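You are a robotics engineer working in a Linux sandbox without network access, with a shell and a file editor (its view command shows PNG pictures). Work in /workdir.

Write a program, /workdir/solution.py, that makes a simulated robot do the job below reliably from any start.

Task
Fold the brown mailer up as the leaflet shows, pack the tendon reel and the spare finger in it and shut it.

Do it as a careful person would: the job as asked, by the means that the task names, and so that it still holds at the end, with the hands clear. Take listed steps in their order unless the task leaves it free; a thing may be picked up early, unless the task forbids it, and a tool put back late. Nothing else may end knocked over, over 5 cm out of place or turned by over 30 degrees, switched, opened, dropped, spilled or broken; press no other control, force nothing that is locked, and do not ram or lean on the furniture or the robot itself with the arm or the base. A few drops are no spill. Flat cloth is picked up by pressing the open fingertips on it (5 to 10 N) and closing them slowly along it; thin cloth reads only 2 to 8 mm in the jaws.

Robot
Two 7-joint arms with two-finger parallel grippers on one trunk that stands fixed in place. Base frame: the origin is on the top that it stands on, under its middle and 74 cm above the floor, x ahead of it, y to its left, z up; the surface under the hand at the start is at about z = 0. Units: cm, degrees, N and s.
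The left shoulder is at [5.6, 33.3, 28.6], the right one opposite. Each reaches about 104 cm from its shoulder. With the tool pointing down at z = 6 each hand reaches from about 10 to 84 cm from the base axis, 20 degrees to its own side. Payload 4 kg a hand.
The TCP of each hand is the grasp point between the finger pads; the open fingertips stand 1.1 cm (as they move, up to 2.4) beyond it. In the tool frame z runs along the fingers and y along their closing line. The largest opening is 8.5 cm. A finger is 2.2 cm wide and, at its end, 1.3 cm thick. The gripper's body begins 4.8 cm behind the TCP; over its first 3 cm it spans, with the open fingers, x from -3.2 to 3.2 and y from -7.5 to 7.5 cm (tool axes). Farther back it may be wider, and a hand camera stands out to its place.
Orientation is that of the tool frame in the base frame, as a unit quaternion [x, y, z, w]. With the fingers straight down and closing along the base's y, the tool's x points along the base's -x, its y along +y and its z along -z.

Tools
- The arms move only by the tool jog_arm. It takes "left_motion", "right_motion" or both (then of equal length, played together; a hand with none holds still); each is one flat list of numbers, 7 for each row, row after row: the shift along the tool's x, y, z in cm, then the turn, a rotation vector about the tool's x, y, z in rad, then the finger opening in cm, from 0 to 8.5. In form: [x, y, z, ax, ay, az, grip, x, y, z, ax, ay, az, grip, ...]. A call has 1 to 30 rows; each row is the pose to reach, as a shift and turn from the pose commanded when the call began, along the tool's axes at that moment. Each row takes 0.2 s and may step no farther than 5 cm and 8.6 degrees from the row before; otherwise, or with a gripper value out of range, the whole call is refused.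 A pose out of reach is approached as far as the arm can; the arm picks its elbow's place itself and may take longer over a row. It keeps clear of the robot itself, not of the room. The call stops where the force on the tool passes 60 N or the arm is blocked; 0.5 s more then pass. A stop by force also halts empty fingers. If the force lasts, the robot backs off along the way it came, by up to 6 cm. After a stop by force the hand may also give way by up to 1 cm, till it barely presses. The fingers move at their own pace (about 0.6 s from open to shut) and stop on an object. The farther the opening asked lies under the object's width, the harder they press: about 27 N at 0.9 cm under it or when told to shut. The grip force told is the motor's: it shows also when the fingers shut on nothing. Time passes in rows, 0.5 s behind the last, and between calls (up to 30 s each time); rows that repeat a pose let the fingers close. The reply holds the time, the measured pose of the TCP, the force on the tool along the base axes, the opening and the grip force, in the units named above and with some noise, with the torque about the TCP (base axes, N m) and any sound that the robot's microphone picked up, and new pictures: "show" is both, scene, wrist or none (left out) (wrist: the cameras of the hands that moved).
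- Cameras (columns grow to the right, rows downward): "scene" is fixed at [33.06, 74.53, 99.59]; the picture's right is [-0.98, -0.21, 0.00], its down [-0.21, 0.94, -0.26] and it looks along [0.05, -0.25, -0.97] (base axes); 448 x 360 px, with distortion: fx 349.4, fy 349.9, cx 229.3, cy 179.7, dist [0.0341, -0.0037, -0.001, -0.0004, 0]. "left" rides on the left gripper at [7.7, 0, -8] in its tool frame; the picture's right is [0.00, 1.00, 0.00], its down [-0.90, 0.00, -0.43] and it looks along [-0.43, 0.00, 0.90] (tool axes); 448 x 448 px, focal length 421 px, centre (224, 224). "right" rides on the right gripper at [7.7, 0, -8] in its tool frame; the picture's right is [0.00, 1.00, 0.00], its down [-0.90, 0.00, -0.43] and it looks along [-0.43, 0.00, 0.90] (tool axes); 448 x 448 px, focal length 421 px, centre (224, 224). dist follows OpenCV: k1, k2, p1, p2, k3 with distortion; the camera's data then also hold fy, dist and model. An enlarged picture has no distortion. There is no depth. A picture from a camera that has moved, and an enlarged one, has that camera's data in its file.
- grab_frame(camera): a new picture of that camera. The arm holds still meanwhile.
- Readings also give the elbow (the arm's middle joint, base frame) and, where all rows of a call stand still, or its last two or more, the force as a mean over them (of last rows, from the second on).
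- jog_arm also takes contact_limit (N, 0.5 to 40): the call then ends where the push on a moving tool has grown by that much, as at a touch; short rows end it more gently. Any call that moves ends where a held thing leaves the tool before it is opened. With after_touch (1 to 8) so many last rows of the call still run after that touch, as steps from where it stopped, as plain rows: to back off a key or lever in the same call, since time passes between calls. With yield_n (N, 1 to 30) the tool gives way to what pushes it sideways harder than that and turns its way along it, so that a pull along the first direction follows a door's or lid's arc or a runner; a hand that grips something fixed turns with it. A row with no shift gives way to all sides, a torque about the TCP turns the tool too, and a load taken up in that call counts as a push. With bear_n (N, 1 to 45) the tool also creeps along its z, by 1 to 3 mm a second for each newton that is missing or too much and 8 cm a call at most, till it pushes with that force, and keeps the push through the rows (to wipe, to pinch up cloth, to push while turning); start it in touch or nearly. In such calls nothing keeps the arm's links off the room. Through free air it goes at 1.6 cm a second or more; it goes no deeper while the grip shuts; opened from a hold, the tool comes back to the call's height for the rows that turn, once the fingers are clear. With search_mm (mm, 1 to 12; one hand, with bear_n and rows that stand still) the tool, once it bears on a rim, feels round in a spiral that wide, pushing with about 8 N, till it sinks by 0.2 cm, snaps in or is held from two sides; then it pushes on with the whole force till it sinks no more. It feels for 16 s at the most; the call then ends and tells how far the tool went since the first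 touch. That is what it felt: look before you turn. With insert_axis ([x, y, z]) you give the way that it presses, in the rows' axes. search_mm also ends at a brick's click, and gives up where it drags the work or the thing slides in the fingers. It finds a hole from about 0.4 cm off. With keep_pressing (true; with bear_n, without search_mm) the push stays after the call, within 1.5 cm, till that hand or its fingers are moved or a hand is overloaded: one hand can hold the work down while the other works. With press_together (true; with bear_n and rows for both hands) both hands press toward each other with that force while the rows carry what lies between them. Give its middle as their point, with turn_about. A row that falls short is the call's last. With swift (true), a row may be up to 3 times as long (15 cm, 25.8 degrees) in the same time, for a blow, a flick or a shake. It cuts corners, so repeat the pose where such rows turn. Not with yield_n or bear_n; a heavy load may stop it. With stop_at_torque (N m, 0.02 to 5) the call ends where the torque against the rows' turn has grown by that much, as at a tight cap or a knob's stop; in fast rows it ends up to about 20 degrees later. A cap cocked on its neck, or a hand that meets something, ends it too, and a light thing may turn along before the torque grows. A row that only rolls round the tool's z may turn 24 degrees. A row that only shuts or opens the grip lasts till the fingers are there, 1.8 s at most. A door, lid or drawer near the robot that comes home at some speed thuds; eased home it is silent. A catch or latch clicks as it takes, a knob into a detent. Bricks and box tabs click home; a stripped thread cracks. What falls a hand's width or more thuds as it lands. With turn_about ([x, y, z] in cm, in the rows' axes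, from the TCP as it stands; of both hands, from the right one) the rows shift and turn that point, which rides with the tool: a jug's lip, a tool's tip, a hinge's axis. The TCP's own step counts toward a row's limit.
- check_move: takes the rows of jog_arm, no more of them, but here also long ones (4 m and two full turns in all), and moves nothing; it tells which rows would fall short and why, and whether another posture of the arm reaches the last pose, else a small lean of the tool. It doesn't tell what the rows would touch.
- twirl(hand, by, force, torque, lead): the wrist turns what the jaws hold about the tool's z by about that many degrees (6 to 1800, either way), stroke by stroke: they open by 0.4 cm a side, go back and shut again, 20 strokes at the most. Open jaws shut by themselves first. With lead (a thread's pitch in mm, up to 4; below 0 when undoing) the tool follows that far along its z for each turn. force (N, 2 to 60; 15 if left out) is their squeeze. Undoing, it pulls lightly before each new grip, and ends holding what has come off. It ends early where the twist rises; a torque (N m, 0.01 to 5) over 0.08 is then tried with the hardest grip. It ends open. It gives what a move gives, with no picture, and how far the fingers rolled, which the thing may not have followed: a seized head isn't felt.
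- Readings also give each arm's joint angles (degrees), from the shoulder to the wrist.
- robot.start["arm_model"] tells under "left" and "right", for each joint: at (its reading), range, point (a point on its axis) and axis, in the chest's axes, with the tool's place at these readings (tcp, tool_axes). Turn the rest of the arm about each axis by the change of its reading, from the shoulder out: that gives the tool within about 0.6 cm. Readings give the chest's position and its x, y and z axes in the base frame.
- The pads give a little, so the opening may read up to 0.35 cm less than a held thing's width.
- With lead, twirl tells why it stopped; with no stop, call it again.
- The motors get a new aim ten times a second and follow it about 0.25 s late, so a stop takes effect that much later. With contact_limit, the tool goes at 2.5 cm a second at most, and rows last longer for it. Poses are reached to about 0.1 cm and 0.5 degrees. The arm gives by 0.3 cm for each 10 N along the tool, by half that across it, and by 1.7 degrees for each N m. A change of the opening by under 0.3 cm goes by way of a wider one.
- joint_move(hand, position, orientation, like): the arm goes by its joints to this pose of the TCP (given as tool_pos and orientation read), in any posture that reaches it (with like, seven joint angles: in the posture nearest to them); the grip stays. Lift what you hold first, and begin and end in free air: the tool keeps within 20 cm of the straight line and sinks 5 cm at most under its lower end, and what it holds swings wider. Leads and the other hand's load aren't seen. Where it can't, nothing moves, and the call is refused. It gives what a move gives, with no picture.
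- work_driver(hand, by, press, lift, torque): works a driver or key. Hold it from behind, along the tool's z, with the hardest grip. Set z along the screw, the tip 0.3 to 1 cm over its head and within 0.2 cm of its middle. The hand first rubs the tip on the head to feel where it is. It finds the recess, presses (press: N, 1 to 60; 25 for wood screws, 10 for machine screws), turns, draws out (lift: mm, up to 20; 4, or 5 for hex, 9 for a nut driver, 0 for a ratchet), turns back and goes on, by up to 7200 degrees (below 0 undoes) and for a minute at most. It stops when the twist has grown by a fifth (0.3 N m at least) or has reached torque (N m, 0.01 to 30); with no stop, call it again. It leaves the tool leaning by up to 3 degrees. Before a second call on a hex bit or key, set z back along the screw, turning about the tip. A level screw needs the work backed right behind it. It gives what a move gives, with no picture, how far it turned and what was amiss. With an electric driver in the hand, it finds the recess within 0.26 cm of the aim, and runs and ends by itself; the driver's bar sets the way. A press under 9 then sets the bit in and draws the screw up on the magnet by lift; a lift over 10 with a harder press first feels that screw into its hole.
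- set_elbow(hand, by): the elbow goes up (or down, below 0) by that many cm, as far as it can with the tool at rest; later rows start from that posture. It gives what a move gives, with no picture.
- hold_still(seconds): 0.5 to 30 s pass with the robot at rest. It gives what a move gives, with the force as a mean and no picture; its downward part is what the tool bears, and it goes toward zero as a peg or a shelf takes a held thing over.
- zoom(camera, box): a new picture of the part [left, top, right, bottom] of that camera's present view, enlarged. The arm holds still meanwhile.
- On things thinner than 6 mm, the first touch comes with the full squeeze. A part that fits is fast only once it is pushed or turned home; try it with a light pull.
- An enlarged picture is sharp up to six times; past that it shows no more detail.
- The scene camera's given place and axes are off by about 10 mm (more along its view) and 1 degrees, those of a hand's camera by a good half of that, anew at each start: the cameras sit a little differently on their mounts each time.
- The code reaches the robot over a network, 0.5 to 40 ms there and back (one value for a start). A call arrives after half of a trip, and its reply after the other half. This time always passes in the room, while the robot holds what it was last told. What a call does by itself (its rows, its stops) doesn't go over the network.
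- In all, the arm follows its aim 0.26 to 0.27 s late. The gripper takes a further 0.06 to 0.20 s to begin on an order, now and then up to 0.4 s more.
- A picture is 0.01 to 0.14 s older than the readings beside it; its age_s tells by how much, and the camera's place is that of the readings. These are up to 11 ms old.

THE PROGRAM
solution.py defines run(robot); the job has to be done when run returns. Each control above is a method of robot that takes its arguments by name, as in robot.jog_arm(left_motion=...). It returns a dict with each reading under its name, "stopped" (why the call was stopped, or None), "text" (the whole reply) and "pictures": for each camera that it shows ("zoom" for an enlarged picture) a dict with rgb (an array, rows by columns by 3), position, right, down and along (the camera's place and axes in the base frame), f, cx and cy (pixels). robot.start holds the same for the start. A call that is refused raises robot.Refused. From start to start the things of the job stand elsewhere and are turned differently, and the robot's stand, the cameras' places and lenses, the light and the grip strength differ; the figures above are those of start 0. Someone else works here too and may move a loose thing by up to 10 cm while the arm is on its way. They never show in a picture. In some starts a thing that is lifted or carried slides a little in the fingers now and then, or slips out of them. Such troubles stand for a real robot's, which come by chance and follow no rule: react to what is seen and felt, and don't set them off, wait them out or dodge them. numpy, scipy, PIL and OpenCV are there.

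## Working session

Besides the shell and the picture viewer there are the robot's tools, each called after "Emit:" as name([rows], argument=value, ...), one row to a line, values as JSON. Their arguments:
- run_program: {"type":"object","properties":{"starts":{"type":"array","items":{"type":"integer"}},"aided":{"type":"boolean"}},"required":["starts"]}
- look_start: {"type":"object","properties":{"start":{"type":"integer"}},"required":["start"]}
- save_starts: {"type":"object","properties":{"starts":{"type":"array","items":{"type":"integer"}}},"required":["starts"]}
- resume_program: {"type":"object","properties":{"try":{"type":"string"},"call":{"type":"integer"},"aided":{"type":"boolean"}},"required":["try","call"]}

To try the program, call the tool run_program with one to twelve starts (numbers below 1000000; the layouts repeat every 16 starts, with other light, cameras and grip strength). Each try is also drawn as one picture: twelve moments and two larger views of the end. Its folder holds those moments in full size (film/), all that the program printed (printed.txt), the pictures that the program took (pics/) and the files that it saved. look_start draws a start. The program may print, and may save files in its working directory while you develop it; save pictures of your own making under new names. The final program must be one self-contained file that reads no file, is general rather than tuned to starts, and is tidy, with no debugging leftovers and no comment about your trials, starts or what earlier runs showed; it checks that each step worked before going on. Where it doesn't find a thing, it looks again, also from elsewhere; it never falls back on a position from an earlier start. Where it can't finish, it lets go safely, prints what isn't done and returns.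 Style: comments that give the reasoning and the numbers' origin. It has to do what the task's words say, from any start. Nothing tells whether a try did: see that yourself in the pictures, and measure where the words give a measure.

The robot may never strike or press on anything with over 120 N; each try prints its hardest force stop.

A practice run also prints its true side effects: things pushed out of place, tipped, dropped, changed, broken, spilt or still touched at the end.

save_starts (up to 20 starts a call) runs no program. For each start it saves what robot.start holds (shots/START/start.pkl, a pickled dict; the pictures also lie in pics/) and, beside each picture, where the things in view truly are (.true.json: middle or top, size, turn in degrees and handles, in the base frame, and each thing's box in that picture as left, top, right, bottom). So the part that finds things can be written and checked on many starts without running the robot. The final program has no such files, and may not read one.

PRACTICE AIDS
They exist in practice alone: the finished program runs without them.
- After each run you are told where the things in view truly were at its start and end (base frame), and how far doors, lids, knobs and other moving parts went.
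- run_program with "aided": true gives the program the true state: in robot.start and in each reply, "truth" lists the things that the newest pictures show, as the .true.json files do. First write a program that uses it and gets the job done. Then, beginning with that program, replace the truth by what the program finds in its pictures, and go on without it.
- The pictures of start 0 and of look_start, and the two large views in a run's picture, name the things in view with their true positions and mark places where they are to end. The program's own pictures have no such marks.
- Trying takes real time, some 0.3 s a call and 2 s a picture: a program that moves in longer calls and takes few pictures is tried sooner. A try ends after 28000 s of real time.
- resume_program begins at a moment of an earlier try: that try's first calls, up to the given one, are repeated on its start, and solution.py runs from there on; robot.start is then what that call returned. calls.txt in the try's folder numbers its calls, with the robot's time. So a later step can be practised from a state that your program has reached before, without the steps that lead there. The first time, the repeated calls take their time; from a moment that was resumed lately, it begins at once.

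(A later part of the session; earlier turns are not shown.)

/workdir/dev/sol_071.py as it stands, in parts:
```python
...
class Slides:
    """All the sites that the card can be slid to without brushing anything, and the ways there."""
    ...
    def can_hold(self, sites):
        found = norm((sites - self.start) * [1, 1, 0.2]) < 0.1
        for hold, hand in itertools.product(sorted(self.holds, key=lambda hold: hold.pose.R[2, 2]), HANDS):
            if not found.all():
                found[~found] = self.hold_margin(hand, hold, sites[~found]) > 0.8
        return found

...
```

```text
truly, at the end (base frame, cm): brown mailer middle [38.7, 34.8, 0.1], turned 40.0 degrees; tendon reel middle [47.7, 41.8, 0.9], turned -24.0 degrees; brown mailer inside top [38.5, 35.1, 0.3], turned 40.0 degrees; spare finger middle [43.0, 69.6, 1.0], turned 25.0 degrees; brown mailer right lid wing middle [40.2, 48.6, 9.2], turned to 0.0 degrees (shut 90.0, open 0.0); brown mailer right wall top middle [45.2, 40.2, 6.2], turned to 84.2 degrees (shut 90.0, open 0.0); brown mailer tuck flap middle [28.6, 46.9, 13.8], turned to 0.2 degrees (shut 90.0, open 0.0); brown mailer right back ear middle [43.2, 42.6, 3.2], turned to 89.4 degrees (shut 90.0, open 0.0); brown mailer right outer wall middle [45.5, 40.3, 3.2], turned to 89.5 degrees (shut 90.0, open 0.0); brown mailer right inner wall middle [45.0, 39.9, 3.3], turned to 95.0 degrees (shut 90.0, open 0.0); brown mailer lid middle [32.5, 42.2, 9.2], turned to -46.6 degrees (shut 90.0, open 0.0); brown mailer right front ear middle [47.1, 37.9, 3.0], turned to 89.4 degrees (shut 90.0, open 0.0); brown mailer left lid wing middle [24.8, 35.9, 9.2], turned to -0.0 degrees (shut 90.0, open 0.0); brown mailer left wall top middle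 [32.2, 29.4, 6.2], turned to 91.2 degrees (shut 90.0, open 0.0); brown mailer back wall middle [35.3, 38.9, 3.2], turned to 84.0 degrees (shut 90.0, open 0.0); brown mailer left outer wall middle [32.0, 29.2, 3.2], turned to 89.5 degrees (shut 90.0, open 0.0)
truly, parts that move: brown mailer tuck flap turns from 90 (shut) to 0 (open) degrees: -0 at the start, -0.8 to 7.6 on the way, 0.2 at the end; brown mailer left front ear turns from 90 (shut) to 0 (open) degrees: -0 at the start, -1 to 89.7 on the way, 89.4 at the end; brown mailer left wall top turns from 90 (shut) to 0 (open) degrees: -0 at the start, -0 to 91.3 on the way, 91.2 at the end; brown mailer left outer wall turns from 90 (shut) to 0 (open) degrees: -0 at the start, -0 to 90.2 on the way, 89.5 at the end; brown mailer left inner wall turns from 90 (shut) to 0 (open) degrees: -0 at the start, -0 to 108.7 on the way, 88.1 at the end; brown mailer right lid wing turns from 90 (shut) to 0 (open) degrees: 0 at the start, 0 to 0.1 on the way, 0 at the end; brown mailer front wall turns from 90 (shut) to 0 (open) degrees: 0 at the start, 0 to 91.6 on the way, 89 at the end; brown mailer left back ear turns from 90 (shut) to 0 (open) degrees: 0 at the start, -80.3 to 135.9 on the way, 89.4 at the end
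Giving up: it failed time and again. Not done: pack the tendon reel; pack the spare finger; bend the left lid

start 24: the program ran to its end; ended at 1343 s after 354 calls; force stops 0; side effects: none; picture: runs/071_start24/film.png
truly, at the start (base frame, cm): brown mailer middle [21.5, 45.5, 0.1], turned -120.0 degrees; tendon reel middle [47.4, 50.9, 0.9], turned -120.0 degrees; brown mailer inside top [21.9, 45.3, 0.3], turned -120.0 degrees; spare finger middle [42.9, 65.3, 1.0], turned 176.0 degrees; leaflet middle [51.0, 6.7, 13.3], turned -138.0 degrees; silica gel jar middle [65.1, 72.1, 21.9], turned -135.0 degrees; lid middle [65.1, 72.1, 27.4], turned -135.0 degrees; brown mailer left lid wing middle [40.5, 46.1, 0.1], turned to 0.0 degrees (shut 90.0, open 0.0); brown mailer left back ear middle [33.8, 50.8, 0.1], turned to 0.0 degrees (shut 90.0, open 0.0); brown mailer left inner wall middle [30.6, 61.4, 0.1], turned to -0.0 degrees (shut 90.0, open 0.0); brown mailer left wall top middle [29.0, 58.6, 0.1], turned to -0.0 degrees (shut 90.0, open 0.0); brown mailer left outer wall middle [27.4, 55.7, 0.1], turned to -0.0 degrees (shut 90.0, open 0.0); brown mailer lid middle [35.5, 37.5, 0.1], turned to -0.0 degrees (shut 90.0, open 0.0); brown mailer back wall middle [28.6, 41.5, 0.1], turned to -0.0 degrees (shut 90.0, open 0.0); desiccant pot middle [72.1, 82.0, 17.8], turned -135.0 degrees; brown mailer tuck flap middle [42.2, 33.6, 0.1], turned to -0.0 degrees (shut 90.0, open 0.0)
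truly, at the end (base frame, cm): brown mailer middle [39.3, 37.0, 0.1], turned -77.0 degrees; tendon reel middle [47.4, 50.9, 0.9], turned -120.0 degrees; brown mailer inside top [39.7, 37.1, 0.3], turned -77.0 degrees; spare finger middle [42.9, 65.3, 1.0], turned 176.0 degrees; brown mailer left lid wing middle [46.6, 48.9, 9.3], turned to 0.0 degrees (shut 90.0, open 0.0); brown mailer lid middle [48.8, 39.2, 9.3], turned to -43.9 degrees (shut 90.0, open 0.0); brown mailer left front ear middle [33.6, 44.6, 3.5], turned to 84.3 degrees (shut 90.0, open 0.0); brown mailer tuck flap middle [54.7, 40.6, 14.1], turned to -0.3 degrees (shut 90.0, open 0.0); brown mailer right lid wing middle [51.1, 29.5, 9.3], turned to 0.0 degrees (shut 90.0, open 0.0); brown mailer left back ear middle [40.5, 46.2, 3.3], turned to 82.7 degrees (shut 90.0, open 0.0); brown mailer front wall middle [33.5, 35.7, 3.0], turned to 72.9 degrees (shut 90.0, open 0.0); brown mailer right inner wall middle [41.5, 27.5, 6.4], turned to 70.0 degrees (shut 90.0, open 0.0); brown mailer back wall middle [44.7, 38.3, 3.1], turned to 82.7 degrees (shut 90.0, open 0.0); brown mailer right wall top middle [42.1, 24.8, 5.1], turned to 39.2 degrees (shut 90.0, open 0.0); leaflet middle [51.0, 6.7, 13.3], turned -138.0 degrees; brown mailer left outer wall middle [36.6, 48.5, 0.2], turned to 0.5 degrees (shut 90.0, open 0.0)
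truly, parts that move: brown mailer left lid wing turns from 90 (shut) to 0 (open) degrees: 0 at the start, 0 to 0.2 on the way, 0 at the end; brown mailer left back ear turns from 90 (shut) to 0 (open) degrees: 0 at the start, -80.3 to 94.9 on the way, 82.7 at the end; brown mailer left inner wall turns from 90 (shut) to 0 (open) degrees: -0 at the start, -0.1 to -0 on the way, -0.1 at the end; brown mailer left wall top turns from 90 (shut) to 0 (open) degrees: -0 at the start, -0.1 to -0 on the way, -0 at the end; brown mailer left outer wall turns from 90 (shut) to 0 (open) degrees: -0 at the start, -0 to 3.2 on the way, 0.5 at the end; brown mailer lid turns from 90 (shut) to 0 (open) degrees: -0 at the start, -80 to 25.8 on the way, -43.9 at the end; brown mailer back wall turns from 90 (shut) to 0 (open) degrees: -0 at the start, -0.3 to 167.2 on the way, 82.7 at the end; brown mailer tuck flap turns from 90 (shut) to 0 (open) degrees: -0 at the start, -3 to 8.1 on the way, -0.3 at the end
Giving up: it failed time and again. Not done: roll in and lock the right side; raise the left side; roll in a

start 25: the program ran to its end; ended at 378 s after 127 calls; force stops 0; side effects: none; picture: runs/071_start25/film.png
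truly, at the start (base frame, cm): brown mailer middle [26.4, 39.6, 0.1], turned -158.0 degrees; tendon reel middle [55.7, 57.7, 0.9], turned -153.0 degrees; brown mailer inside top [26.6, 39.2, 0.3], turned -158.0 degrees; spare finger middle [52.3, 42.0, 1.0], turned 34.0 degrees; lid middle [68.6, 75.7, 27.4], turned -135.0 degrees; silica gel jar middle [68.6, 75.7, 21.9], turned -135.0 degrees; brown mailer left inner wall middle [43.4, 46.5, 0.1], turned to -0.0 degrees (shut 90.0, open 0.0); brown mailer left wall top middle [40.4, 45.3, 0.1], turned to -0.0 degrees (shut 90.0, open 0.0); brown mailer left front ear middle [33.3, 51.0, 0.1], turned to -0.0 degrees (shut 90.0, open 0.0); brown mailer left outer wall middle [37.3, 44.0, 0.1], turned to -0.0 degrees (shut 90.0, open 0.0); brown mailer tuck flap middle [35.5, 17.5, 0.1], turned to -0.0 degrees (shut 90.0, open 0.0); leaflet middle [59.7, 15.3, 13.3], turned -138.0 degrees; brown mailer left back ear middle [39.3, 36.2, 0.1], turned to 0.0 degrees (shut 90.0, open 0.0); brown mailer lid middle [32.6, 24.6, 0.1], turned to -0.0 degrees (shut 90.0, open 0.0); brown mailer right lid wing middle [23.4, 20.8, 0.1], turned to 0.0 degrees (shut 90.0, open 0.0); brown mailer front wall middle [23.4, 47.1, 0.1], turned to 0.0 degrees (shut 90.0, open 0.0)
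truly, at the end (base frame, cm): brown mailer middle [23.5, 48.8, 1.7], turned -67.0 degrees; tendon reel middle [55.7, 57.7, 0.9], turned -153.0 degrees; brown mailer inside top [23.9, 48.9, 1.7], turned -67.0 degrees; spare finger middle [52.3, 42.0, 1.0], turned 34.0 degrees; leaflet middle [59.7, 15.3, 13.3], turned -138.0 degrees; brown mailer left front ear middle [14.9, 56.7, 6.2], turned to -0.8 degrees (shut 90.0, open 0.0); brown mailer right front ear middle [23.1, 37.0, 6.1], turned to -0.8 degrees (shut 90.0, open 0.0); brown mailer right inner wall middle [30.6, 31.9, 1.7], turned to 0.1 degrees (shut 90.0, open 0.0); brown mailer front wall middle [19.0, 46.9, 6.3], turned to 71.2 degrees (shut 90.0, open 0.0)
truly, parts that move: brown mailer left inner wall turns from 90 (shut) to 0 (open) degrees: -0 at the start, -0 to -0 on the way, -0 at the end; brown mailer left wall top turns from 90 (shut) to 0 (open) degrees: -0 at the start, -0 to -0 on the way, -0 at the end; brown mailer left front ear turns from 90 (shut) to 0 (open) degrees: -0 at the start, -0.9 to -0 on the way, -0.8 at the end; brown mailer left outer wall turns from 90 (shut) to 0 (open) degrees: -0 at the start, -0 to 0.5 on the way, 0 at the end; brown mailer tuck flap turns from 90 (shut) to 0 (open) degrees: -0 at the start, -0 to 7.1 on the way, 1 at the end; brown mailer left back ear turns from 90 (shut) to 0 (open) degrees: 0 at the start, 0 to 0.5 on the way, 0.5 at the end; brown mailer lid turns from 90 (shut) to 0 (open) degrees: -0 at the start, -0 to 22.7 on the way, 15.1 at the end; brown mailer right lid wing turns from 90 (shut) to 0 (open) degrees: 0 at the start, 0 to 0 on the way, 0 at the end
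Giving up: the mailer was not found again. Not done: raise the back wall; set the back wall upright; fold in t

start 26: the program ran to its end; ended at 550 s after 181 calls; force stops 0; side effects: none; picture: runs/071_start26/film.png
truly, at the start (base frame, cm): brown mailer middle [27.9, 39.6, 0.1], turned -151.0 degrees; tendon reel middle [53.4, 45.9, 0.9], turned -89.0 degrees; brown mailer inside top [28.1, 39.3, 0.3], turned -151.0 degrees; spare finger middle [43.7, 64.9, 1.0], turned -131.0 degrees; lid middle [68.6, 75.7, 27.4], turned -135.0 degrees; silica gel jar middle [68.6, 75.7, 21.9], turned -135.0 degrees; brown mailer left front ear middle [33.3, 51.8, 0.1], turned to -0.0 degrees (shut 90.0, open 0.0); brown mailer left inner wall middle [43.9, 48.5, 0.1], turned to -0.0 degrees (shut 90.0, open 0.0); brown mailer tuck flap middle [39.4, 18.7, 0.1], turned to -0.0 degrees (shut 90.0, open 0.0); leaflet middle [58.6, 16.8, 13.3], turned -135.0 degrees; brown mailer left wall top middle [41.0, 46.9, 0.1], turned to -0.0 degrees (shut 90.0, open 0.0); brown mailer left outer wall middle [38.1, 45.3, 0.1], turned to -0.0 degrees (shut 90.0, open 0.0); brown mailer right lid wing middle [27.0, 20.6, 0.1], turned to 0.0 degrees (shut 90.0, open 0.0); brown mailer lid middle [35.7, 25.5, 0.1], turned to -0.0 degrees (shut 90.0, open 0.0); brown mailer front wall middle [23.9, 46.7, 0.1], turned to 0.0 degrees (shut 90.0, open 0.0); brown mailer left back ear middle [41.1, 37.8, 0.1], turned to 0.0 degrees (shut 90.0, open 0.0)
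truly, at the end (base frame, cm): brown mailer middle [28.3, 40.5, 0.1], turned 119.0 degrees; tendon reel middle [53.4, 45.9, 0.9], turned -89.0 degrees; brown mailer inside top [28.0, 40.3, 0.3], turned 119.0 degrees; spare finger middle [43.7, 64.9, 1.0], turned -131.0 degrees; brown mailer left lid wing middle [25.7, 27.6, 9.9], turned to 0.1 degrees (shut 90.0, open 0.0); brown mailer right lid wing middle [16.0, 45.0, 9.9], turned to 0.0 degrees (shut 90.0, open 0.0); brown mailer left inner wall middle [37.2, 24.5, 0.2], turned to 0.0 degrees (shut 90.0, open 0.0); brown mailer left back ear middle [27.3, 28.5, 3.0], turned to -45.7 degrees (shut 90.0, open 0.0); brown mailer right front ear middle [28.4, 52.7, 2.8], turned to -0.9 degrees (shut 90.0, open 0.0); brown mailer lid middle [20.9, 36.3, 9.9], turned to -41.8 degrees (shut 90.0, open 0.0); brown mailer left wall top middle [35.7, 27.3, 0.2], turned to 0.1 degrees (shut 90.0, open 0.0); brown mailer tuck flap middle [16.4, 33.8, 15.6], turned to -0.5 degrees (shut 90.0, open 0.0); brown mailer front wall middle [33.6, 43.4, 3.0], turned to 71.5 degrees (shut 90.0, open 0.0); brown mailer left outer wall middle [34.1, 30.2, 0.2], turned to 0.6 degrees (shut 90.0, open 0.0); brown mailer right back ear middle [17.6, 45.9, 3.0], turned to -45.8 degrees (shut 90.0, open 0.0); brown mailer right outer wall middle [22.6, 50.7, 0.1], turned to 0.1 degrees (shut 90.0, open 0.0)
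truly, parts that move: brown mailer left front ear turns from 90 (shut) to 0 (open) degrees: -0 at the start, -1 to -0 on the way, -0.9 at the end; brown mailer left inner wall turns from 90 (shut) to 0 (open) degrees: -0 at the start, -0 to -0 on the way, 0 at the end; brown mailer tuck flap turns from 90 (shut) to 0 (open) degrees: -0 at the start, -1.7 to 8.1 on the way, -0.5 at the end; brown mailer left wall top turns from 90 (shut) to 0 (open) degrees: -0 at the start, -0 to 0.1 on the way, 0.1 at the end; brown mailer left outer wall turns from 90 (shut) to 0 (open) degrees: -0 at the start, -0 to 0.7 on the way, 0.6 at the end; brown mailer right lid wing turns from 90 (shut) to 0 (open) degrees: 0 at the start, 0 to 0 on the way, 0 at the end; brown mailer lid turns from 90 (shut) to 0 (open) degrees: -0 at the start, -81.5 to 28.6 on the way, -41.8 at the end; brown mailer front wall turns from 90 (shut) to 0 (open) degrees: 0 at the start, 0 to 90 on the way, 71.5 at the end
Giving up: the right elbow has no room. Not done: fold in the left back ear; fold in the left front ear; fold

start 27: the program ran to its end; ended at 1311 s after 331 calls; force stops 0; side effects: none; picture: runs/071_start27/film.png
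truly, at the start (base frame, cm): brown mailer middle [24.4, 33.0, 0.1], turned -64.0 degrees; tendon reel middle [29.9, 56.1, 0.9], turned 11.0 degrees; brown mailer inside top [24.7, 33.2, 0.3], turned -64.0 degrees; spare finger middle [46.9, 53.6, 1.0], turned -49.0 degrees; silica gel jar middle [61.5, 68.6, 21.9], turned -135.0 degrees; leaflet middle [47.5, 7.9, 13.3], turned -124.0 degrees; brown mailer left lid wing middle [34.5, 49.2, 0.1], turned to 0.0 degrees (shut 90.0, open 0.0); brown mailer tuck flap middle [45.7, 43.6, 0.1], turned to -0.0 degrees (shut 90.0, open 0.0); brown mailer lid middle [38.9, 40.2, 0.1], turned to -0.0 degrees (shut 90.0, open 0.0); brown mailer right inner wall middle [32.5, 16.7, 0.1], turned to -0.0 degrees (shut 90.0, open 0.0); brown mailer left back ear middle [26.8, 46.1, 0.1], turned to 0.0 degrees (shut 90.0, open 0.0); brown mailer right wall top middle [31.1, 19.5, 0.1], turned to -0.0 degrees (shut 90.0, open 0.0); brown mailer back wall middle [31.7, 36.7, 0.1], turned to -0.0 degrees (shut 90.0, open 0.0); brown mailer right outer wall middle [29.6, 22.5, 0.1], turned to -0.0 degrees (shut 90.0, open 0.0); brown mailer right lid wing middle [43.3, 31.3, 0.1], turned to 0.0 degrees (shut 90.0, open 0.0); brown mailer right front ear middle [22.0, 19.9, 0.1], turned to -0.0 degrees (shut 90.0, open 0.0)
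truly, at the end (base frame, cm): brown mailer middle [30.4, 27.0, 0.1], turned 47.0 degrees; tendon reel middle [29.9, 56.1, 0.9], turned 11.0 degrees; brown mailer inside top [30.2, 27.3, 0.3], turned 47.0 degrees; spare finger middle [46.9, 53.6, 1.0], turned -49.0 degrees; brown mailer tuck flap middle [18.6, 38.2, 13.7], turned to -0.1 degrees (shut 90.0, open 0.0); brown mailer lid middle [23.1, 34.0, 9.1], turned to -43.9 degrees (shut 90.0, open 0.0); brown mailer left lid wing middle [16.2, 26.7, 9.1], turned to -0.0 degrees (shut 90.0, open 0.0); leaflet middle [47.5, 7.9, 13.3], turned -124.0 degrees; brown mailer right lid wing middle [29.9, 41.2, 9.1], turned to -0.0 degrees (shut 90.0, open 0.0); brown mailer left front ear middle [27.4, 18.2, 3.5], turned to 86.7 degrees (shut 90.0, open 0.0); brown mailer right inner wall middle [37.3, 34.3, 6.7], turned to 72.1 degrees (shut 90.0, open 0.0); brown mailer back wall middle [26.4, 30.9, 3.1], turned to 80.7 degrees (shut 90.0, open 0.0); brown mailer left back ear middle [22.0, 23.0, 3.3], turned to 83.4 degrees (shut 90.0, open 0.0); brown mailer left inner wall middle [17.9, 13.7, 0.2], turned to 0.1 degrees (shut 90.0, open 0.0); brown mailer left wall top middle [20.1, 16.1, 0.2], turned to 0.1 degrees (shut 90.0, open 0.0); brown mailer right back ear middle [34.0, 35.8, 3.3], turned to 79.2 degrees (shut 90.0, open 0.0)
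truly, parts that move: brown mailer left lid wing turns from 90 (shut) to 0 (open) degrees: 0 at the start, 0 to 0 on the way, -0 at the end; brown mailer tuck flap turns from 90 (shut) to 0 (open) degrees: -0 at the start, -1.2 to 7.4 on the way, -0.1 at the end; brown mailer lid turns from 90 (shut) to 0 (open) degrees: -0 at the start, -80.8 to 41.6 on the way, -43.9 at the end; brown mailer right inner wall turns from 90 (shut) to 0 (open) degrees: -0 at the start, -0 to 121.3 on the way, 72.1 at the end; brown mailer left back ear turns from 90 (shut) to 0 (open) degrees: 0 at the start, -80.3 to 128.9 on the way, 83.4 at the end; brown mailer right wall top turns from 90 (shut) to 0 (open) degrees: -0 at the start, -0.9 to 58.6 on the way, 31.6 at the end; brown mailer back wall turns from 90 (shut) to 0 (open) degrees: -0 at the start, -0.5 to 167 on the way, 80.7 at the end; brown mailer right outer wall turns from 90 (shut) to 0 (open) degrees: -0 at the start, -0.5 to 90.4 on the way, 50.6 at the end
Giving up: it failed time and again. Not done: roll in and lock the right side; raise the left side; roll in a

start 30: the program did not end by itself; ended at 147 s after 78 calls; force stops 0; side effects: none; picture: runs/071_start30/film.png
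truly, at the start (base frame, cm): brown mailer middle [19.0, -21.0, 0.1], turned 99.0 degrees; tendon reel middle [28.0, -43.8, 0.9], turned 81.0 degrees; brown mailer inside top [18.6, -21.1, 0.3], turned 99.0 degrees; spare finger middle [19.8, -55.6, 1.0], turned -101.0 degrees; lid middle [10.0, -77.0, 27.4], turned 90.0 degrees; silica gel jar middle [10.0, -77.0, 21.9], turned 90.0 degrees; desiccant pot middle [12.0, -89.0, 17.8], turned 90.0 degrees; brown mailer right front ear middle [25.3, -9.2, 0.1], turned to -0.0 degrees (shut 90.0, open 0.0); brown mailer front wall middle [27.1, -19.7, 0.1], turned to 0.0 degrees (shut 90.0, open 0.0); brown mailer right outer wall middle [17.2, -9.4, 0.1], turned to -0.0 degrees (shut 90.0, open 0.0); brown mailer right wall top middle [16.7, -6.1, 0.1], turned to -0.0 degrees (shut 90.0, open 0.0); brown mailer right inner wall middle [16.2, -2.9, 0.1], turned to -0.0 degrees (shut 90.0, open 0.0); brown mailer left front ear middle [28.6, -30.3, 0.1], turned to -0.0 degrees (shut 90.0, open 0.0); brown mailer right back ear middle [9.5, -11.7, 0.1], turned to 0.0 degrees (shut 90.0, open 0.0); brown mailer back wall middle [11.0, -22.3, 0.1], turned to -0.0 degrees (shut 90.0, open 0.0); brown mailer left outer wall middle [20.9, -32.6, 0.1], turned to -0.0 degrees (shut 90.0, open 0.0)
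truly, at the end (base frame, cm): brown mailer middle [19.1, -20.9, 0.1], turned 99.0 degrees; tendon reel middle [28.0, -43.8, 0.9], turned 81.0 degrees; brown mailer inside top [18.7, -20.9, 0.3], turned 99.0 degrees; spare finger middle [19.8, -55.6, 1.0], turned -101.0 degrees; brown mailer right front ear middle [23.4, -9.4, 2.8], turned to -1.1 degrees (shut 90.0, open 0.0); brown mailer front wall middle [25.0, -19.9, 3.0], turned to 71.9 degrees (shut 90.0, open 0.0); brown mailer right wall top middle [16.7, -6.0, 0.1], turned to -0.0 degrees (shut 90.0, open 0.0); brown mailer right inner wall middle [16.2, -2.8, 0.1], turned to -0.0 degrees (shut 90.0, open 0.0); brown mailer right outer wall middle [17.2, -9.3, 0.1], turned to 0.0 degrees (shut 90.0, open 0.0); brown mailer right back ear middle [9.5, -11.6, 0.1], turned to 0.1 degrees (shut 90.0, open 0.0); brown mailer left front ear middle [26.7, -30.4, 2.8], turned to -1.1 degrees (shut 90.0, open 0.0); brown mailer right lid wing middle [1.5, -13.6, 0.1], turned to 0.0 degrees (shut 90.0, open 0.0); brown mailer back wall middle [11.0, -22.1, 0.1], turned to -0.0 degrees (shut 90.0, open 0.0); brown mailer lid middle [3.1, -23.4, 0.1], turned to 0.0 degrees (shut 90.0, open 0.0); brown mailer left outer wall middle [20.9, -32.5, 0.1], turned to 0.0 degrees (shut 90.0, open 0.0); brown mailer tuck flap middle [-4.5, -24.6, 0.1], turned to -0.0 degrees (shut 90.0, open 0.0)
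truly, parts that move: brown mailer right front ear turns from 90 (shut) to 0 (open) degrees: -0 at the start, -1.1 to -0 on the way, -1.1 at the end; brown mailer front wall turns from 90 (shut) to 0 (open) degrees: 0 at the start, 0 to 92.7 on the way, 71.9 at the end; brown mailer right outer wall turns from 90 (shut) to 0 (open) degrees: -0 at the start, -0 to 0.1 on the way, 0 at the end; brown mailer right wall top turns from 90 (shut) to 0 (open) degrees: -0 at the start, -0 to -0 on the way, -0 at the end; brown mailer right inner wall turns from 90 (shut) to 0 (open) degrees: -0 at the start, -0 to -0 on the way, -0 at the end; brown mailer left front ear turns from 90 (shut) to 0 (open) degrees: -0 at the start, -1.1 to -0 on the way, -1.1 at the end; brown mailer right back ear turns from 90 (shut) to 0 (open) degrees: 0 at the start, 0 to 0.1 on the way, 0.1 at the end; brown mailer back wall turns from 90 (shut) to 0 (open) degrees: -0 at the start, -0 to 0.1 on the way, -0 at the end

start 31: the program ran to its end; ended at 1304 s after 373 calls; force stops 0; side effects: none; picture: runs/071_start31/film.png
truly, at the start (base frame, cm): brown mailer middle [28.1, 41.9, 0.1], turned -109.0 degrees; tendon reel middle [53.7, 51.0, 0.9], turned 12.0 degrees; brown mailer inside top [28.5, 41.7, 0.3], turned -109.0 degrees; spare finger middle [45.7, 66.3, 1.0], turned 177.0 degrees; brown mailer left inner wall middle [33.9, 59.2, 0.1], turned to -0.0 degrees (shut 90.0, open 0.0); brown mailer left back ear middle [39.0, 49.4, 0.1], turned to 0.0 degrees (shut 90.0, open 0.0); brown mailer left lid wing middle [46.6, 46.1, 0.1], turned to 0.0 degrees (shut 90.0, open 0.0); brown mailer left wall top middle [32.9, 56.1, 0.1], turned to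 -0.0 degrees (shut 90.0, open 0.0); brown mailer left outer wall middle [31.8, 53.0, 0.1], turned to -0.0 degrees (shut 90.0, open 0.0); brown mailer back wall middle [35.8, 39.3, 0.1], turned to -0.0 degrees (shut 90.0, open 0.0); brown mailer left front ear middle [23.9, 54.5, 0.1], turned to -0.0 degrees (shut 90.0, open 0.0); brown mailer lid middle [43.4, 36.7, 0.1], turned to -0.0 degrees (shut 90.0, open 0.0); brown mailer tuck flap middle [50.7, 34.3, 0.1], turned to -0.0 degrees (shut 90.0, open 0.0); brown mailer front wall middle [20.4, 44.5, 0.1], turned to 0.0 degrees (shut 90.0, open 0.0); leaflet middle [61.9, 21.8, 13.3], turned -141.0 degrees; brown mailer right lid wing middle [40.3, 27.3, 0.1], turned to 0.0 degrees (shut 90.0, open 0.0)
truly, at the end (base frame, cm): brown mailer middle [27.9, 42.6, 1.1], turned -109.0 degrees; tendon reel middle [53.7, 51.0, 0.9], turned 12.0 degrees; brown mailer inside top [28.3, 42.4, 1.1], turned -109.0 degrees; spare finger middle [45.7, 66.3, 1.0], turned 177.0 degrees; brown mailer right lid wing middle [39.6, 27.9, 1.8], turned to 0.0 degrees (shut 90.0, open 0.0); brown mailer tuck flap middle [49.7, 35.0, 4.3], turned to 1.3 degrees (shut 90.0, open 0.0); leaflet middle [61.9, 21.8, 13.3], turned -141.0 degrees; brown mailer lid middle [42.9, 37.4, 1.8], turned to 19.1 degrees (shut 90.0, open 0.0); brown mailer right back ear middle [31.9, 29.9, 0.1], turned to 0.0 degrees (shut 90.0, open 0.0); brown mailer right wall top middle [23.0, 28.3, 1.1], turned to -0.2 degrees (shut 90.0, open 0.0); brown mailer right outer wall middle [24.1, 31.5, 1.1], turned to 0.2 degrees (shut 90.0, open 0.0); brown mailer back wall middle [35.6, 39.9, 0.1], turned to 10.4 degrees (shut 90.0, open 0.0); brown mailer right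 inner wall middle [21.9, 25.3, 1.1], turned to 0.0 degrees (shut 90.0, open 0.0); brown mailer right front ear middle [19.2, 34.3, 4.8], turned to -0.6 degrees (shut 90.0, open 0.0); brown mailer left lid wing middle [46.2, 46.8, 1.8], turned to -0.0 degrees (shut 90.0, open 0.0); brown mailer front wall middle [22.7, 44.4, 4.9], turned to 70.1 degrees (shut 90.0, open 0.0)
truly, parts that move: brown mailer left inner wall turns from 90 (shut) to 0 (open) degrees: -0 at the start, -0 to -0 on the way, -0 at the end; brown mailer left back ear turns from 90 (shut) to 0 (open) degrees: 0 at the start, 0 to 0.1 on the way, 0 at the end; brown mailer left lid wing turns from 90 (shut) to 0 (open) degrees: 0 at the start, 0 to 0 on the way, -0 at the end; brown mailer left wall top turns from 90 (shut) to 0 (open) degrees: -0 at the start, -0.1 to -0 on the way, -0.1 at the end; brown mailer left outer wall turns from 90 (shut) to 0 (open) degrees: -0 at the start, -0 to 0.5 on the way, 0.2 at the end; brown mailer back wall turns from 90 (shut) to 0 (open) degrees: -0 at the start, -0.5 to 26.4 on the way, 10.4 at the end; brown mailer left front ear turns from 90 (shut) to 0 (open) degrees: -0 at the start, -1 to -0 on the way, -0.6 at the end; brown mailer lid turns from 90 (shut) to 0 (open) degrees: -0 at the start, -0 to 33.3 on the way, 19.1 at the end
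Giving up: it failed time and again. Not done: raise the back wall; set the back wall upright; fold in the lef
```

```bash
cd /workdir
grep -c . /tmp/top.txt; sed -n '1,14p' /tmp/top.txt | cut -c1-100; cat /tmp/mock_*.txt | cut -c1-120; cat runs/071_start30/printed.txt | tail -5; tail -5 runs/071_start30/log.txt | cut -c1-200; ls runs/071_start30
```

```text
1
bash: line 88: setsid: command not found
 102s c56   bend right m 0.4 axis [ 0.2 -0.   1. ] cam [ 0. -1. -0.] tip [  4.8 -12.2   0.2]
 128s c69    stop: stopped in row 5 (left hand): the held thing left the tool; the commanded pose is now the measured one
 147s c77   find2 prior [-0.6  0.2 -0.5] err [-0.2  0.1 -0.2] 0.95/0.06 fw=72(72) 
 147s c77 == 1 raise the back wall [334s] [ 19.1 -21.1  98.8]
 147s c77   slide 27.0 [ 19.07 -21.08  98.81] [ 25.07  -9.08 198.81]
calls.txt
film
film.png
log.txt
moves.pkl
pics
printed.txt
rec.pkl
solution.py
state0.pkl
state1.pklcat: '/tmp/mock_*.txt': No such file or directory
```

```bash
cd /workdir; for s in 21 25 31; do echo "#### $s"; ./lg runs/071_start$s 1 170 | head -34; done
```

```text
#### 21
 138s c79 == 1 raise the back wall [332s] [28. 37.4 152.7]
 152s c84 glance3 prior [0.1 0.1 -0.3] fit [-0.2 0.1 -0.8] 0.96/0.05 free 0.96 
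 161s c90 hold right flap [-17.7 -0. 0.9] lean 38 g 5.71
 161s c90 bend left m 0.9 axis [-0.2 -0. 1. ] cam [0. -1. 0.] tip [-3.1 27.8 0.2]
 218s c112 find4 prior [0. -0.2 -0.3] err [0.1 -0.1 0. ] 0.99/0.05 bw=0(-0) lid=18(18) 
 258s c117 glance5 prior [0.1 -0.1 0. ] fit [-0.3 0.2 0. ] 1.00/0.09 free 1.00 
 274s c122 hold right flap [-17.7 -0. 0.9] lean 38 g 5.76
 274s c122 bend left m 0.9 axis [-0.2 -0. 1. ] cam [0. 1. 0.] tip [-3.1 27.8 0.2]
 294s c130 flap slipped
 315s c138 flap slipped
 339s c147 flap slipped
 364s c156 flap slipped
 364s c156 TROUBLE the edge kept slipping off the finger
 403s c168 find6 prior [0.1 -0.3 0.2] err [0.2 0. 0.1] 0.98/0.05 bw=-1(-0) lid=22(19) 
 457s c174 glance7 prior [0.2 0. 0.1] fit [-0.2 0.3 0.1] 1.00/0.08 free 1.00 
 478s c180 hold right flap [-17.7 -0. 0.9] lean 38 g 5.72
 478s c180 bend left m 0.8 axis [-0.2 -0.2 1. ] cam [0. -1. -0.2] tip [-3.1 27.7 0.4]
 499s c188 flap slipped
 520s c196 flap slipped
 542s c204 flap slipped
 563s c212 flap slipped
 563s c212 TROUBLE the edge kept slipping off the finger
 608s c227 find8 prior [0.1 0.1 0.3] err [0.1 0. -0.3] 0.99/0.05 bw=-1(-0) lid=21(19) 
 642s c231 glance9 prior [0.1 0. -0.3] fit [-0.3 0.2 -0.5] 1.00/0.10 free 1.00 
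 659s c236 hold right flap [-17.7 -0. 0.9] lean 38 g 5.75
 659s c236 bend left m 0.9 axis [-0.2 -0.2 1. ] cam [0. 1. 0.2] tip [-3.1 27.7 0.4]
 679s c244 flap slipped
 699s c252 flap slipped
 719s c260 flap slipped
 740s c268 flap slipped
 740s c268 TROUBLE the edge kept slipping off the finger
 772s c280 find10 prior [0.2 -0.1 0.9] err [0. 0.1 0.3] 0.97/0.05 bw=-1(-0) lid=21(19) 
 806s c285 glance11 prior [0. 0.1 0.3] fit [-0.2 0.2 0.1] 0.99/0.08 free 0.99 
 824s c291 hold right flap [-17.7 -0. 0.9] lean 38 g 5.72
#### 25
 130s c76 == 1 raise the back wall [313s] [26.4 39.6 -157.5]
 130s c76 slide 25.0 [26.4 39.64 -157.54] [23.4 48.64 -67.54]
 164s c78 glance3 prior [0.1 0. 0.5] fit [-0.3 -0.1 0.2] 0.97/0.30 free 0.97 
 172s c80 hold left pinch [-4.1 -5.1 3.4] lean 15 g 0.24
 199s c88 find4 prior [0. 0. 0.4] err [-0.1 0. 0.1] 0.98/0.05 
 216s c93 glance5 prior [-0.1 0. 0.1] fit [0. 0.1 0.4] 0.97/0.04 free 0.91 
 232s c98 hold right flap [17.6 0. 0.3] lean 20 g 7.18
 232s c98 bend left m 2.2 axis [-0.5 -0.2 0.9] cam [0. -1. -0.2] tip [-3.2 27.7 0.5]
 378s c126 find6 prior [-0.1 0.3 -0.8] err [-0.1 0.3 -0.8] 0.75/0.12 0.73/0.12 0.73/0.09 0.73/0.09 0.70/0.08 0.70/0.08 bw=58(18) lid=16(15) the mailer was not found again
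 378s c126 PRINT Giving up: the mailer was not found again. Not done: raise the back wall; set the back wall upright; fold in the left back ear; fold in the left front ea
 378s c126 end [1651s] liw=-0 lwt=-0 lfe=-1 low=0 tf=1 lbe=0 lid=15 rwing=0 fw=71 lwing=0 bw=18 rbe=0 row=0 rfe=-1 rwt=-0 riw=0
#### 31
 138s c79 == 1 raise the back wall [298s] [28.1 41.9 -108.8]
 157s c85 glance3 prior [0.1 0. 0.2] fit [0.1 -0.1 -0.4] 0.90/0.05 free 0.88 
 167s c91 hold right flap [17.6 0. 0.4] lean 20 g 7.11
 167s c91 bend left m 2.3 axis [-0.2 -0.2 1. ] cam [0. -1. -0.2] tip [-3.1 27.7 0.4]
 227s c113 find4 prior [0. 0.2 0.2] err [0. -0.1 0.3] 0.92/0.06 fw=79(71) bw=-0(12) lid=14(15) 
 266s c119 glance5 prior [0. -0.1 0.3] fit [0.3 -0.2 1. ] 0.53/0.06 free 0.49 ALARM
 307s c130 find6 prior [0. -0.1 0.3] err [0.1 0. 0.4] 0.76/0.06 0.75/0.06 0.78/0.05 0.78/0.05 0.82/0.04 bw=-1(12) 
 335s c138 hold right flap [17.6 -0. 0.4] lean 20 g 7.12
 335s c138 bend left m 2.3 axis [-0.2 -0. 1. ] cam [0. -1. 0.] tip [-3.1 27.8 0.2]
 363s c148 flap slipped
 394s c159 flap slipped
 434s c172 flap slipped
 475s c185 flap slipped
 475s c185 TROUBLE the edge kept slipping off the finger
 585s c202 find7 prior [-0.3 0.2 0. ] err [0. 0.1 -0.1] 0.54/0.10 0.53/0.10 0.76/0.05 0.76/0.05 0.79/0.04 0.79/0.04 fw=81(70) bw=-1(14) lid=22(19) 
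 633s c209 glance8 prior [0. 0.1 -0.1] fit [0.1 -0.3 0.7] 0.44/0.11 free 0.46 ALARM
 679s c219 find9 prior [0. 0.1 -0.1] err [0. 0. -0.1] 0.70/0.06 0.70/0.06 0.76/0.05 0.76/0.05 0.81/0.04 fw=83(70) bw=-1(14) 
 700s c226 hold right flap [17.6 -0. 0.4] lean 20 g 7.07
 700s c226 bend left m 2.3 axis [-0.2 -0.2 1. ] cam [0. 1. 0.2] tip [-3.1 27.7 0.4]
 722s c234 flap slipped
 742s c242 flap slipped
 764s c250 flap slipped
 790s c259 flap slipped
 790s c259 TROUBLE the edge kept slipping off the finger
 893s c276 find10 prior [-0.1 0.1 -0.2] err [0. 0.1 -0.3] 0.52/0.10 0.52/0.10 0.80/0.05 0.80/0.05 0.81/0.04 bw=-1(10) lid=21(19) 
 933s c280 glance11 prior [0. 0.1 -0.3] fit [0.1 -0.1 0.1] 0.54/0.08 free 0.56 ALARM
 980s c292 find12 prior [0. 0.1 -0.3] err [0. 0. -0.1] 0.74/0.06 0.74/0.06 0.78/0.05 0.79/0.05 0.82/0.04 bw=-1(10) 
1005s c300 hold right flap [17.6 -0. 0.4] lean 20 g 7.03
1005s c300 bend left m 1.7 axis [-0.2 -0. 1. ] cam [0. 1. 0.] tip [-3.1 27.8 0.2]
1038s c311 flap slipped
1065s c321 flap slipped
1096s c332 flap slipped
1119s c341 flap slipped
1119s c341 TROUBLE the edge kept slipping off the finger
```

```bash
cd /workdir; for s in 16 17 19 20 21 23 24 25 26 27 31; do grep " end \[" runs/071_start$s/log.txt | cut -c1-30; done; ls -la --time-style=full-iso runs/071_start30 runs/071_start19/log.txt runs/071_start16/log.txt| cut -c24-; tail -3 runs/071_start30/calls.txt | cut -c1-200; cat runs/071_start30/log.txt | cut -c1-250
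```

```text
1622s c478 end [4742s] liw=89 
1622s c441 end [4562s] rwing=9
2048s c538 end [5498s] lbe=90 
1702s c483 end [5238s] lfe=89 
1496s c507 end [4228s] lfe=-0 
1542s c450 end [4449s] tf=0 lf
1343s c353 end [4268s] lwing=0
 378s c126 end [1651s] liw=-0 
 550s c180 end [1868s] lfe=-1 
1311s c330 end [4112s] lwing=-
1303s c372 end [3582s] liw=-0 
t 10474 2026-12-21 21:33:12.450774082 +0000 runs/071_start16/log.txt
t 12770 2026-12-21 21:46:13.534801002 +0000 runs/071_start19/log.txt



ent    4096 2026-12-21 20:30:19.494644050 +0000 .
ent    4096 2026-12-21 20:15:10.398612718 +0000 ..
ent    1490 1970-01-01 00:00:00.000000000 +0000 calls.txt
ent    4096 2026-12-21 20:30:19.454644048 +0000 film
ent 1337004 1970-01-01 00:00:00.000000000 +0000 film.png
ent    1014 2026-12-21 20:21:38.154626082 +0000 log.txt
ent  102794 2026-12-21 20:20:06.198622913 +0000 moves.pkl
ent    4096 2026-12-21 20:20:07.568728666 +0000 pics
ent       0 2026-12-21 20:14:37.358611579 +0000 printed.txt
ent  938372 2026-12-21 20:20:07.730622965 +0000 rec.pkl
ent  141804 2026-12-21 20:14:35.813688040 +0000 solution.py
ent    6613 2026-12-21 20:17:17.648929867 +0000 state0.pkl
ent    6881 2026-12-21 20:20:13.015058171 +0000 state1.pkl
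76 142.5 s grab_frame
77 146.9 s jog_arm
78 146.9 s grab_frame
  74s c46 survey [ 19.04 -21.05  98.75] [-0.1  0.  -0.2] Table(yaw=90.0, low=array([-61., -31.]), high=array([55. , 38.5])) [-22.8  -26.73  95.98] [(array([  19.89,  -55.8 , -102.57]), array([ 0.2,  0.1, -1.6])), (array([ 27.85, -43.75,   0.  ]), arr
  74s c46 == 0 raise the front wall [159s] [ 19.  -21.   98.8]
  93s c51   glance1 prior [-0.1  0.  -0.2] fit [-0.2 -0.1 -1. ] 0.85/0.28 free 0.85 
 102s c56   hold left base [3.5 1.9 0.7] lean 35 g 6.87
 102s c56   bend right m 0.4 axis [ 0.2 -0.   1. ] cam [ 0. -1. -0.] tip [  4.8 -12.2   0.2]
 128s c69    stop: stopped in row 5 (left hand): the held thing left the tool; the commanded pose is now the measured one
 147s c77   find2 prior [-0.6  0.2 -0.5] err [-0.2  0.1 -0.2] 0.95/0.06 fw=72(72) 
 147s c77 == 1 raise the back wall [334s] [ 19.1 -21.1  98.8]
 147s c77   slide 27.0 [ 19.07 -21.08  98.81] [ 25.07  -9.08 198.81]
```

```bash
cd /workdir; for s in 16 17 19 20 23 24 26 27; do echo "## $s"; ./lg runs/071_start$s 0 130 | grep -A6 "== 1 " | grep "hold\|bend"; ./lg runs/071_start$s 0 170 | sed -n '/== 1 /,/== 2 /p' | grep "slipped\|find" | tail -3; done
```

```text
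## 16
 311s c150 hold right flap [17.6 -0. 0.4] lean 20 g 6.59
 311s c150 bend left m 2.5 axis [-0.5 -0.2 0.9] cam [0. -1. -0.2] tip [4.4 27.7 0.5]
 379s c172 find7 prior [0.1 -0.1 0.3] err [0.1 -0.1 0. ] 0.98/0.05 bw=65(63) lid=13(14) 
## 17
 177s c82 hold left pinch [-4.1 -5.1 3.4] lean 15 g 0.25
 229s c101 hold right flap [17.6 -0. 0.4] lean 20 g 6.71
 197s c90 find4 prior [0.1 -0.1 0.6] err [0.1 0.1 0.3] 0.99/0.05 
 296s c123 find6 prior [0. 0.4 -0.7] err [0.1 0. -0.3] 0.96/0.06 bw=66(65) lid=13(14) 
## 19
 158s c88 hold right flap [17.6 -0. 0.4] lean 20 g 7.08
 158s c88 bend left m 2.2 axis [-0.2 -0. 1. ] cam [0. -1. 0.] tip [-3.1 27.8 0.2]
 215s c111 find4 prior [-0.3 0.7 -1.2] err [0. 0.2 -0.2] 0.92/0.06 bw=66(64) lid=11(12) 
## 20
 166s c81 hold left pinch [-4.1 -5.1 3.4] lean 15 g 0.25
 207s c100 hold right flap [-17.6 -0. 0.4] lean 20 g 7.01
 180s c89 find4 prior [0.2 0. 0.1] err [0. 0.3 0. ] 0.98/0.05 
 276s c122 find6 prior [-0.3 0.2 1.1] err [0. 0.2 0.6] 0.97/0.05 bw=63(62) lid=16(17) 
## 23
 173s c83 hold left pinch [-4.1 -5.1 3.4] lean 15 g 0.23
 224s c101 hold right flap [17.6 -0. 0.4] lean 20 g 6.67
 193s c91 find4 prior [-0.1 -0.1 -0.3] err [0. 0.2 -0.4] 0.98/0.05 
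 292s c123 find6 prior [-0.1 0.3 -0.3] err [0.1 0.1 -0.2] 0.96/0.06 bw=64(64) lid=15(15) 
## 24
 171s c81 hold left pinch [-4.1 -5.1 3.4] lean 15 g 0.22
 221s c99 hold right flap [17.6 0. 0.4] lean 20 g 7.02
 189s c89 find4 prior [0.1 0. -0.2] err [0.1 0. -0.1] 0.99/0.06 
 288s c121 find6 prior [-0.1 -0.1 -1.4] err [0.2 -0.1 -0.2] 0.97/0.05 bw=66(64) lid=11(13) 
## 26
 171s c83 hold left pinch [-4.1 -5.1 3.4] lean 15 g 0.24
 222s c101 hold right flap [17.6 -0. 0.4] lean 20 g 6.82
 192s c91 find4 prior [0.1 -0.1 0.1] err [0. 0.1 0. ] 0.98/0.05 
 296s c124 find6 prior [0. 0.2 -0.2] err [0. 0.1 0.1] 0.98/0.05 bw=67(66) lid=12(13) 
## 27
 176s c98 hold right flap [17.6 -0. 0.4] lean 20 g 6.75
 176s c98 bend left m 0.9 axis [0.5 -0. 0.9] cam [0. -1. -0.] tip [3.2 27.8 0.3]
 237s c120 find4 prior [-0.1 0.2 0.3] err [0. -0.1 0.2] 0.97/0.05 bw=58(59) lid=22(20) 
```

```bash
cd /workdir; echo "### 24"; ./lg runs/071_start24 7 150 | grep -v glance | head -32;  echo "### 27"; ./lg runs/071_start27 7 150 | grep -v glance | head -22; echo "### 26"; ./lg runs/071_start26 3 170 | head -12
```

```text
### 24
 742s c223 == 7 raise the right side [2557s] [23.9 48.9 -67.7]
 752s c225 slide 13.0 [23.88 48.9 -67.7 ] [29.88 39.9 262.3 ]
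 782s c229 hold left pinch [-2.7 -5.1 3.3] lean 30 g 0.26
 809s c237 find19 prior [0.1 -0.1 0.3] err [0.1 0. 0.6] 0.98/0.04 
 841s c246 hold left pinch [-4.1 -5.1 3.4] lean 15 g 0.22
 841s c246 bend right m 1.3 axis [0.3 -0. 1. ] cam [0. -1. -0.] tip [17.4 2.4 -0.8]
 873s c256 find21 prior [0.1 0. -0.3] err [0.1 0. -0.2] 0.98/0.05 row=43(41) rwt=19(28) riw=12(4) 
 873s c256 == 8 roll in and lock the right side [2877s] [29.9 40. -97.2]
 885s c257 bend right m 1.0 axis [-0. -0. 1.] cam [0. -1. 0.] tip [18.4 -1.2 7.7]
 911s c265 find22 prior [0.2 -0.1 -0.4] err [0. 0.1 -0.3] 0.96/0.07 rbe=90(80) row=48(50) rwt=83(41) riw=14(62) 
 922s c267 slide 12.0 [29.96 40.05 -97.32] [38.96 37.05 -77.32]
 960s c272 hold right pinch [4.1 -5.1 3.4] lean 15 g 0.22
 983s c280 find24 prior [0. -0.1 -0.3] err [0. 0. 0.] 0.96/0.04 rwt=84(40) riw=16(62) 
1005s c286 hold left pinch [-4.1 -5.1 3.4] lean 15 g 0.26
1005s c286 bend right m 1.2 axis [0.5 -0.2 0.8] cam [0.1 1. 0.2] tip [8.9 2.5 5.1]
1038s c294 find26 prior [-0.1 0. 0.2] err [0. -0.1 0.3] 0.94/0.07 rbe=89(80) row=50(51) rwt=88(40) riw=22(67) 
1066s c295 bend right m 1.2 axis [0.5 -0.2 0.8] cam [0.1 1. 0.2] tip [8.8 1.3 5.3]
1096s c303 find27 prior [-0.1 0. 0.1] err [0. -0.1 0.3] 0.97/0.07 rbe=90(80) row=49(51) rwt=89(40) riw=15(68) 
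1120s c306 bend right m 1.2 axis [0.5 -0.2 0.8] cam [0.1 1. 0.2] tip [8.8 0.1 5.2]
1148s c313 find28 prior [-0.1 0. 0.1] err [0. -0.1 0.3] 0.96/0.07 rbe=90(80) row=50(51) rwt=89(40) riw=23(69) 
1168s c314 bend right m 1.2 axis [0.5 -0.2 0.8] cam [0.1 1. 0.2] tip [8.8 2.5 5.3]
1197s c322 find29 prior [-0.1 0. 0.2] err [0. -0.1 0.2] 0.97/0.07 rbe=90(81) row=50(51) rwt=88(40) riw=14(69) 
1215s c324 bend right m 1.2 axis [0.5 -0.2 0.8] cam [0.1 1. 0.2] tip [8.8 1.3 5.3]
1242s c331 find30 prior [-0.1 0. 0.1] err [0. -0.2 0.3] 0.94/0.07 rbe=90(81) row=52(51) rwt=87(40) riw=29(70) 
1257s c332 bend right m 1.2 axis [0.5 -0.2 0.8] cam [0.1 1. 0.2] tip [8.6 0.1 5.4]
1286s c340 find31 prior [-0.1 0. 0.2] err [0. -0.1 0.3] 0.97/0.07 rbe=90(81) row=49(51) rwt=89(40) riw=15(70) 
1302s c343 bend right m 1.2 axis [0.5 -0.2 0.8] cam [0.1 1. 0.2] tip [8.8 2.5 5.2]
1329s c350 find32 prior [-0.1 0. 0.2] err [0. -0.1 0.3] 0.97/0.08 rbe=90(81) row=50(51) rwt=89(39) riw=15(70) 
1329s c350 PRINT Giving up: it failed time and again. Not done: roll in and lock the right side; raise the left side; roll in and lock the left side; 
1343s c353 end [4268s] lwing=0 lbe=83 liw=-0 lwt=-0 low=0 lid=-44 bw=83 tf=-0 rwing=0 rbe=81 row=51 riw=70 rwt=39 lfe=84 fw=73 rfe=86
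### 27
 822s c241 == 7 raise the right side [2545s] [30.3 26.8 46.9]
 831s c242 bend left m 1.7 axis [0.3 -0. 1. ] cam [0. 1. -0.] tip [17.4 -2.4 -0.8]
 864s c252 find19 prior [-0.1 0. -0.1] err [-0.1 0.1 -0.1] 0.99/0.05 row=36(37) rwt=19(12) riw=13(21) 
 864s c252 == 8 roll in and lock the right side [2700s] [30.3 27. 46.9]
 877s c253 bend left m 1.2 axis [-0. -0. 1.] cam [0. -1. 0.] tip [18.4 -1.2 7.7]
 909s c260 find20 prior [-0.1 0. -0.1] err [0. 0.1 0. ] 0.98/0.06 rbe=90(80) row=49(51) rwt=83(31) riw=14(70) 
 922s c262 bend left m 1.2 axis [0.5 -0.2 0.8] cam [-0.1 -1. -0.2] tip [8.8 2.5 5.2]
 959s c271 find21 prior [-0.1 0. -0.1] err [0.1 0. 0.2] 0.95/0.06 rbe=87(80) row=48(51) rwt=88(32) riw=14(71) 
 978s c273 bend left m 1.2 axis [0.5 -0. 0.8] cam [0. 1. -0.] tip [8.8 -1.2 4.9]
1010s c281 find22 prior [-0.1 0. -0.3] err [-0.1 0.2 -0.2] 0.97/0.06 rbe=90(80) lfe=95(87) row=48(51) rwt=85(32) riw=16(71) 
1030s c283 bend left m 1.1 axis [0.5 -0.2 0.8] cam [0.1 1. 0.2] tip [8.9 2.5 5.1]
1074s c290 find23 prior [-0.1 0. -0.3] err [0.1 0.1 0. ] 0.98/0.06 rbe=90(80) lfe=95(87) row=51(51) rwt=77(32) riw=16(72) 
1093s c291 bend left m 1.2 axis [0.5 -0.2 0.8] cam [-0.1 -1. -0.2] tip [8.7 1.3 5.3]
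1126s c298 find24 prior [-0.1 0. -0.3] err [0.1 0.1 0.1] 0.99/0.06 rbe=90(80) lfe=95(87) row=51(51) rwt=76(32) riw=16(72) 
1150s c299 bend left m 1.2 axis [0.5 -0.2 0.8] cam [-0.1 -1. -0.2] tip [8.7 0.1 5.3]
1191s c309 find25 prior [-0.1 0. -0.3] err [0.1 0.1 0.1] 0.98/0.06 rbe=88(80) lfe=95(87) row=49(51) rwt=85(33) riw=16(72) 
1212s c310 bend left m 1.0 axis [0.5 -0. 0.8] cam [0. -1. -0.] tip [8.7 0. 5. ]
1244s c317 find26 prior [-0.1 0. -0.3] err [0.1 0.1 0.1] 0.97/0.06 rbe=90(80) lfe=96(87) row=50(51) rwt=83(32) riw=14(72) 
1264s c320 bend left m 1.0 axis [0.5 -0. 0.8] cam [0. 1. -0.] tip [8.6 -0. 5. ]
1295s c327 find27 prior [-0.1 0. -0.3] err [0. 0.1 -0.1] 0.98/0.06 rbe=90(79) lfe=96(87) row=47(51) rwt=89(32) riw=14(72) 
1295s c327 PRINT Giving up: it failed time and again. Not done: roll in and lock the right side; raise the left side; roll in and lock the left side; 
1311s c330 end [4112s] lwing=-0 tf=-0 lid=-44 riw=72 lbe=83 rwt=32 bw=81 row=51 rwing=-0 rfe=82 rbe=79 fw=73 low=0 lwt=0 liw=0 lfe=87
### 26
 428s c149 == 3 fold in the left back ear [1570s] [25.3 43.4 -110.7]
 428s c149 slide 40.0 [25.32 43.44 -110.73] [28.32 40.44 119.27]
 465s c153 glance9 prior [0.1 0.2 0.3] fit [0.1 0.1 0.1] 1.00/0.24 free 1.00 
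 474s c155 hold left pinch [-4.1 -5.1 3.4] lean 15 g 0.25
 504s c163 find10 prior [0.1 -0.1 0.4] err [-0.1 0.1 0.2] 0.99/0.05 
 526s c170 TROUBLE the right elbow has no room
 542s c177 elbow right 7.2 from furniture, 1.8 off
 542s c177 PRINT Giving up: the right elbow has no room. Not done: fold in the left back ear; fold in the left front ear; fold in the right back ear; fold in the right fr
 550s c180 elbow right 7.1 from furniture, 2.1 off
 550s c180 end [1868s] lfe=-1 liw=0 tf=-0 lwt=0 low=1 rwing=0 lid=-42 fw=72 lbe=-46 lwing=0 rbe=-46 bw=90 row=0 rfe=-1 rwt=-0 riw=0
```

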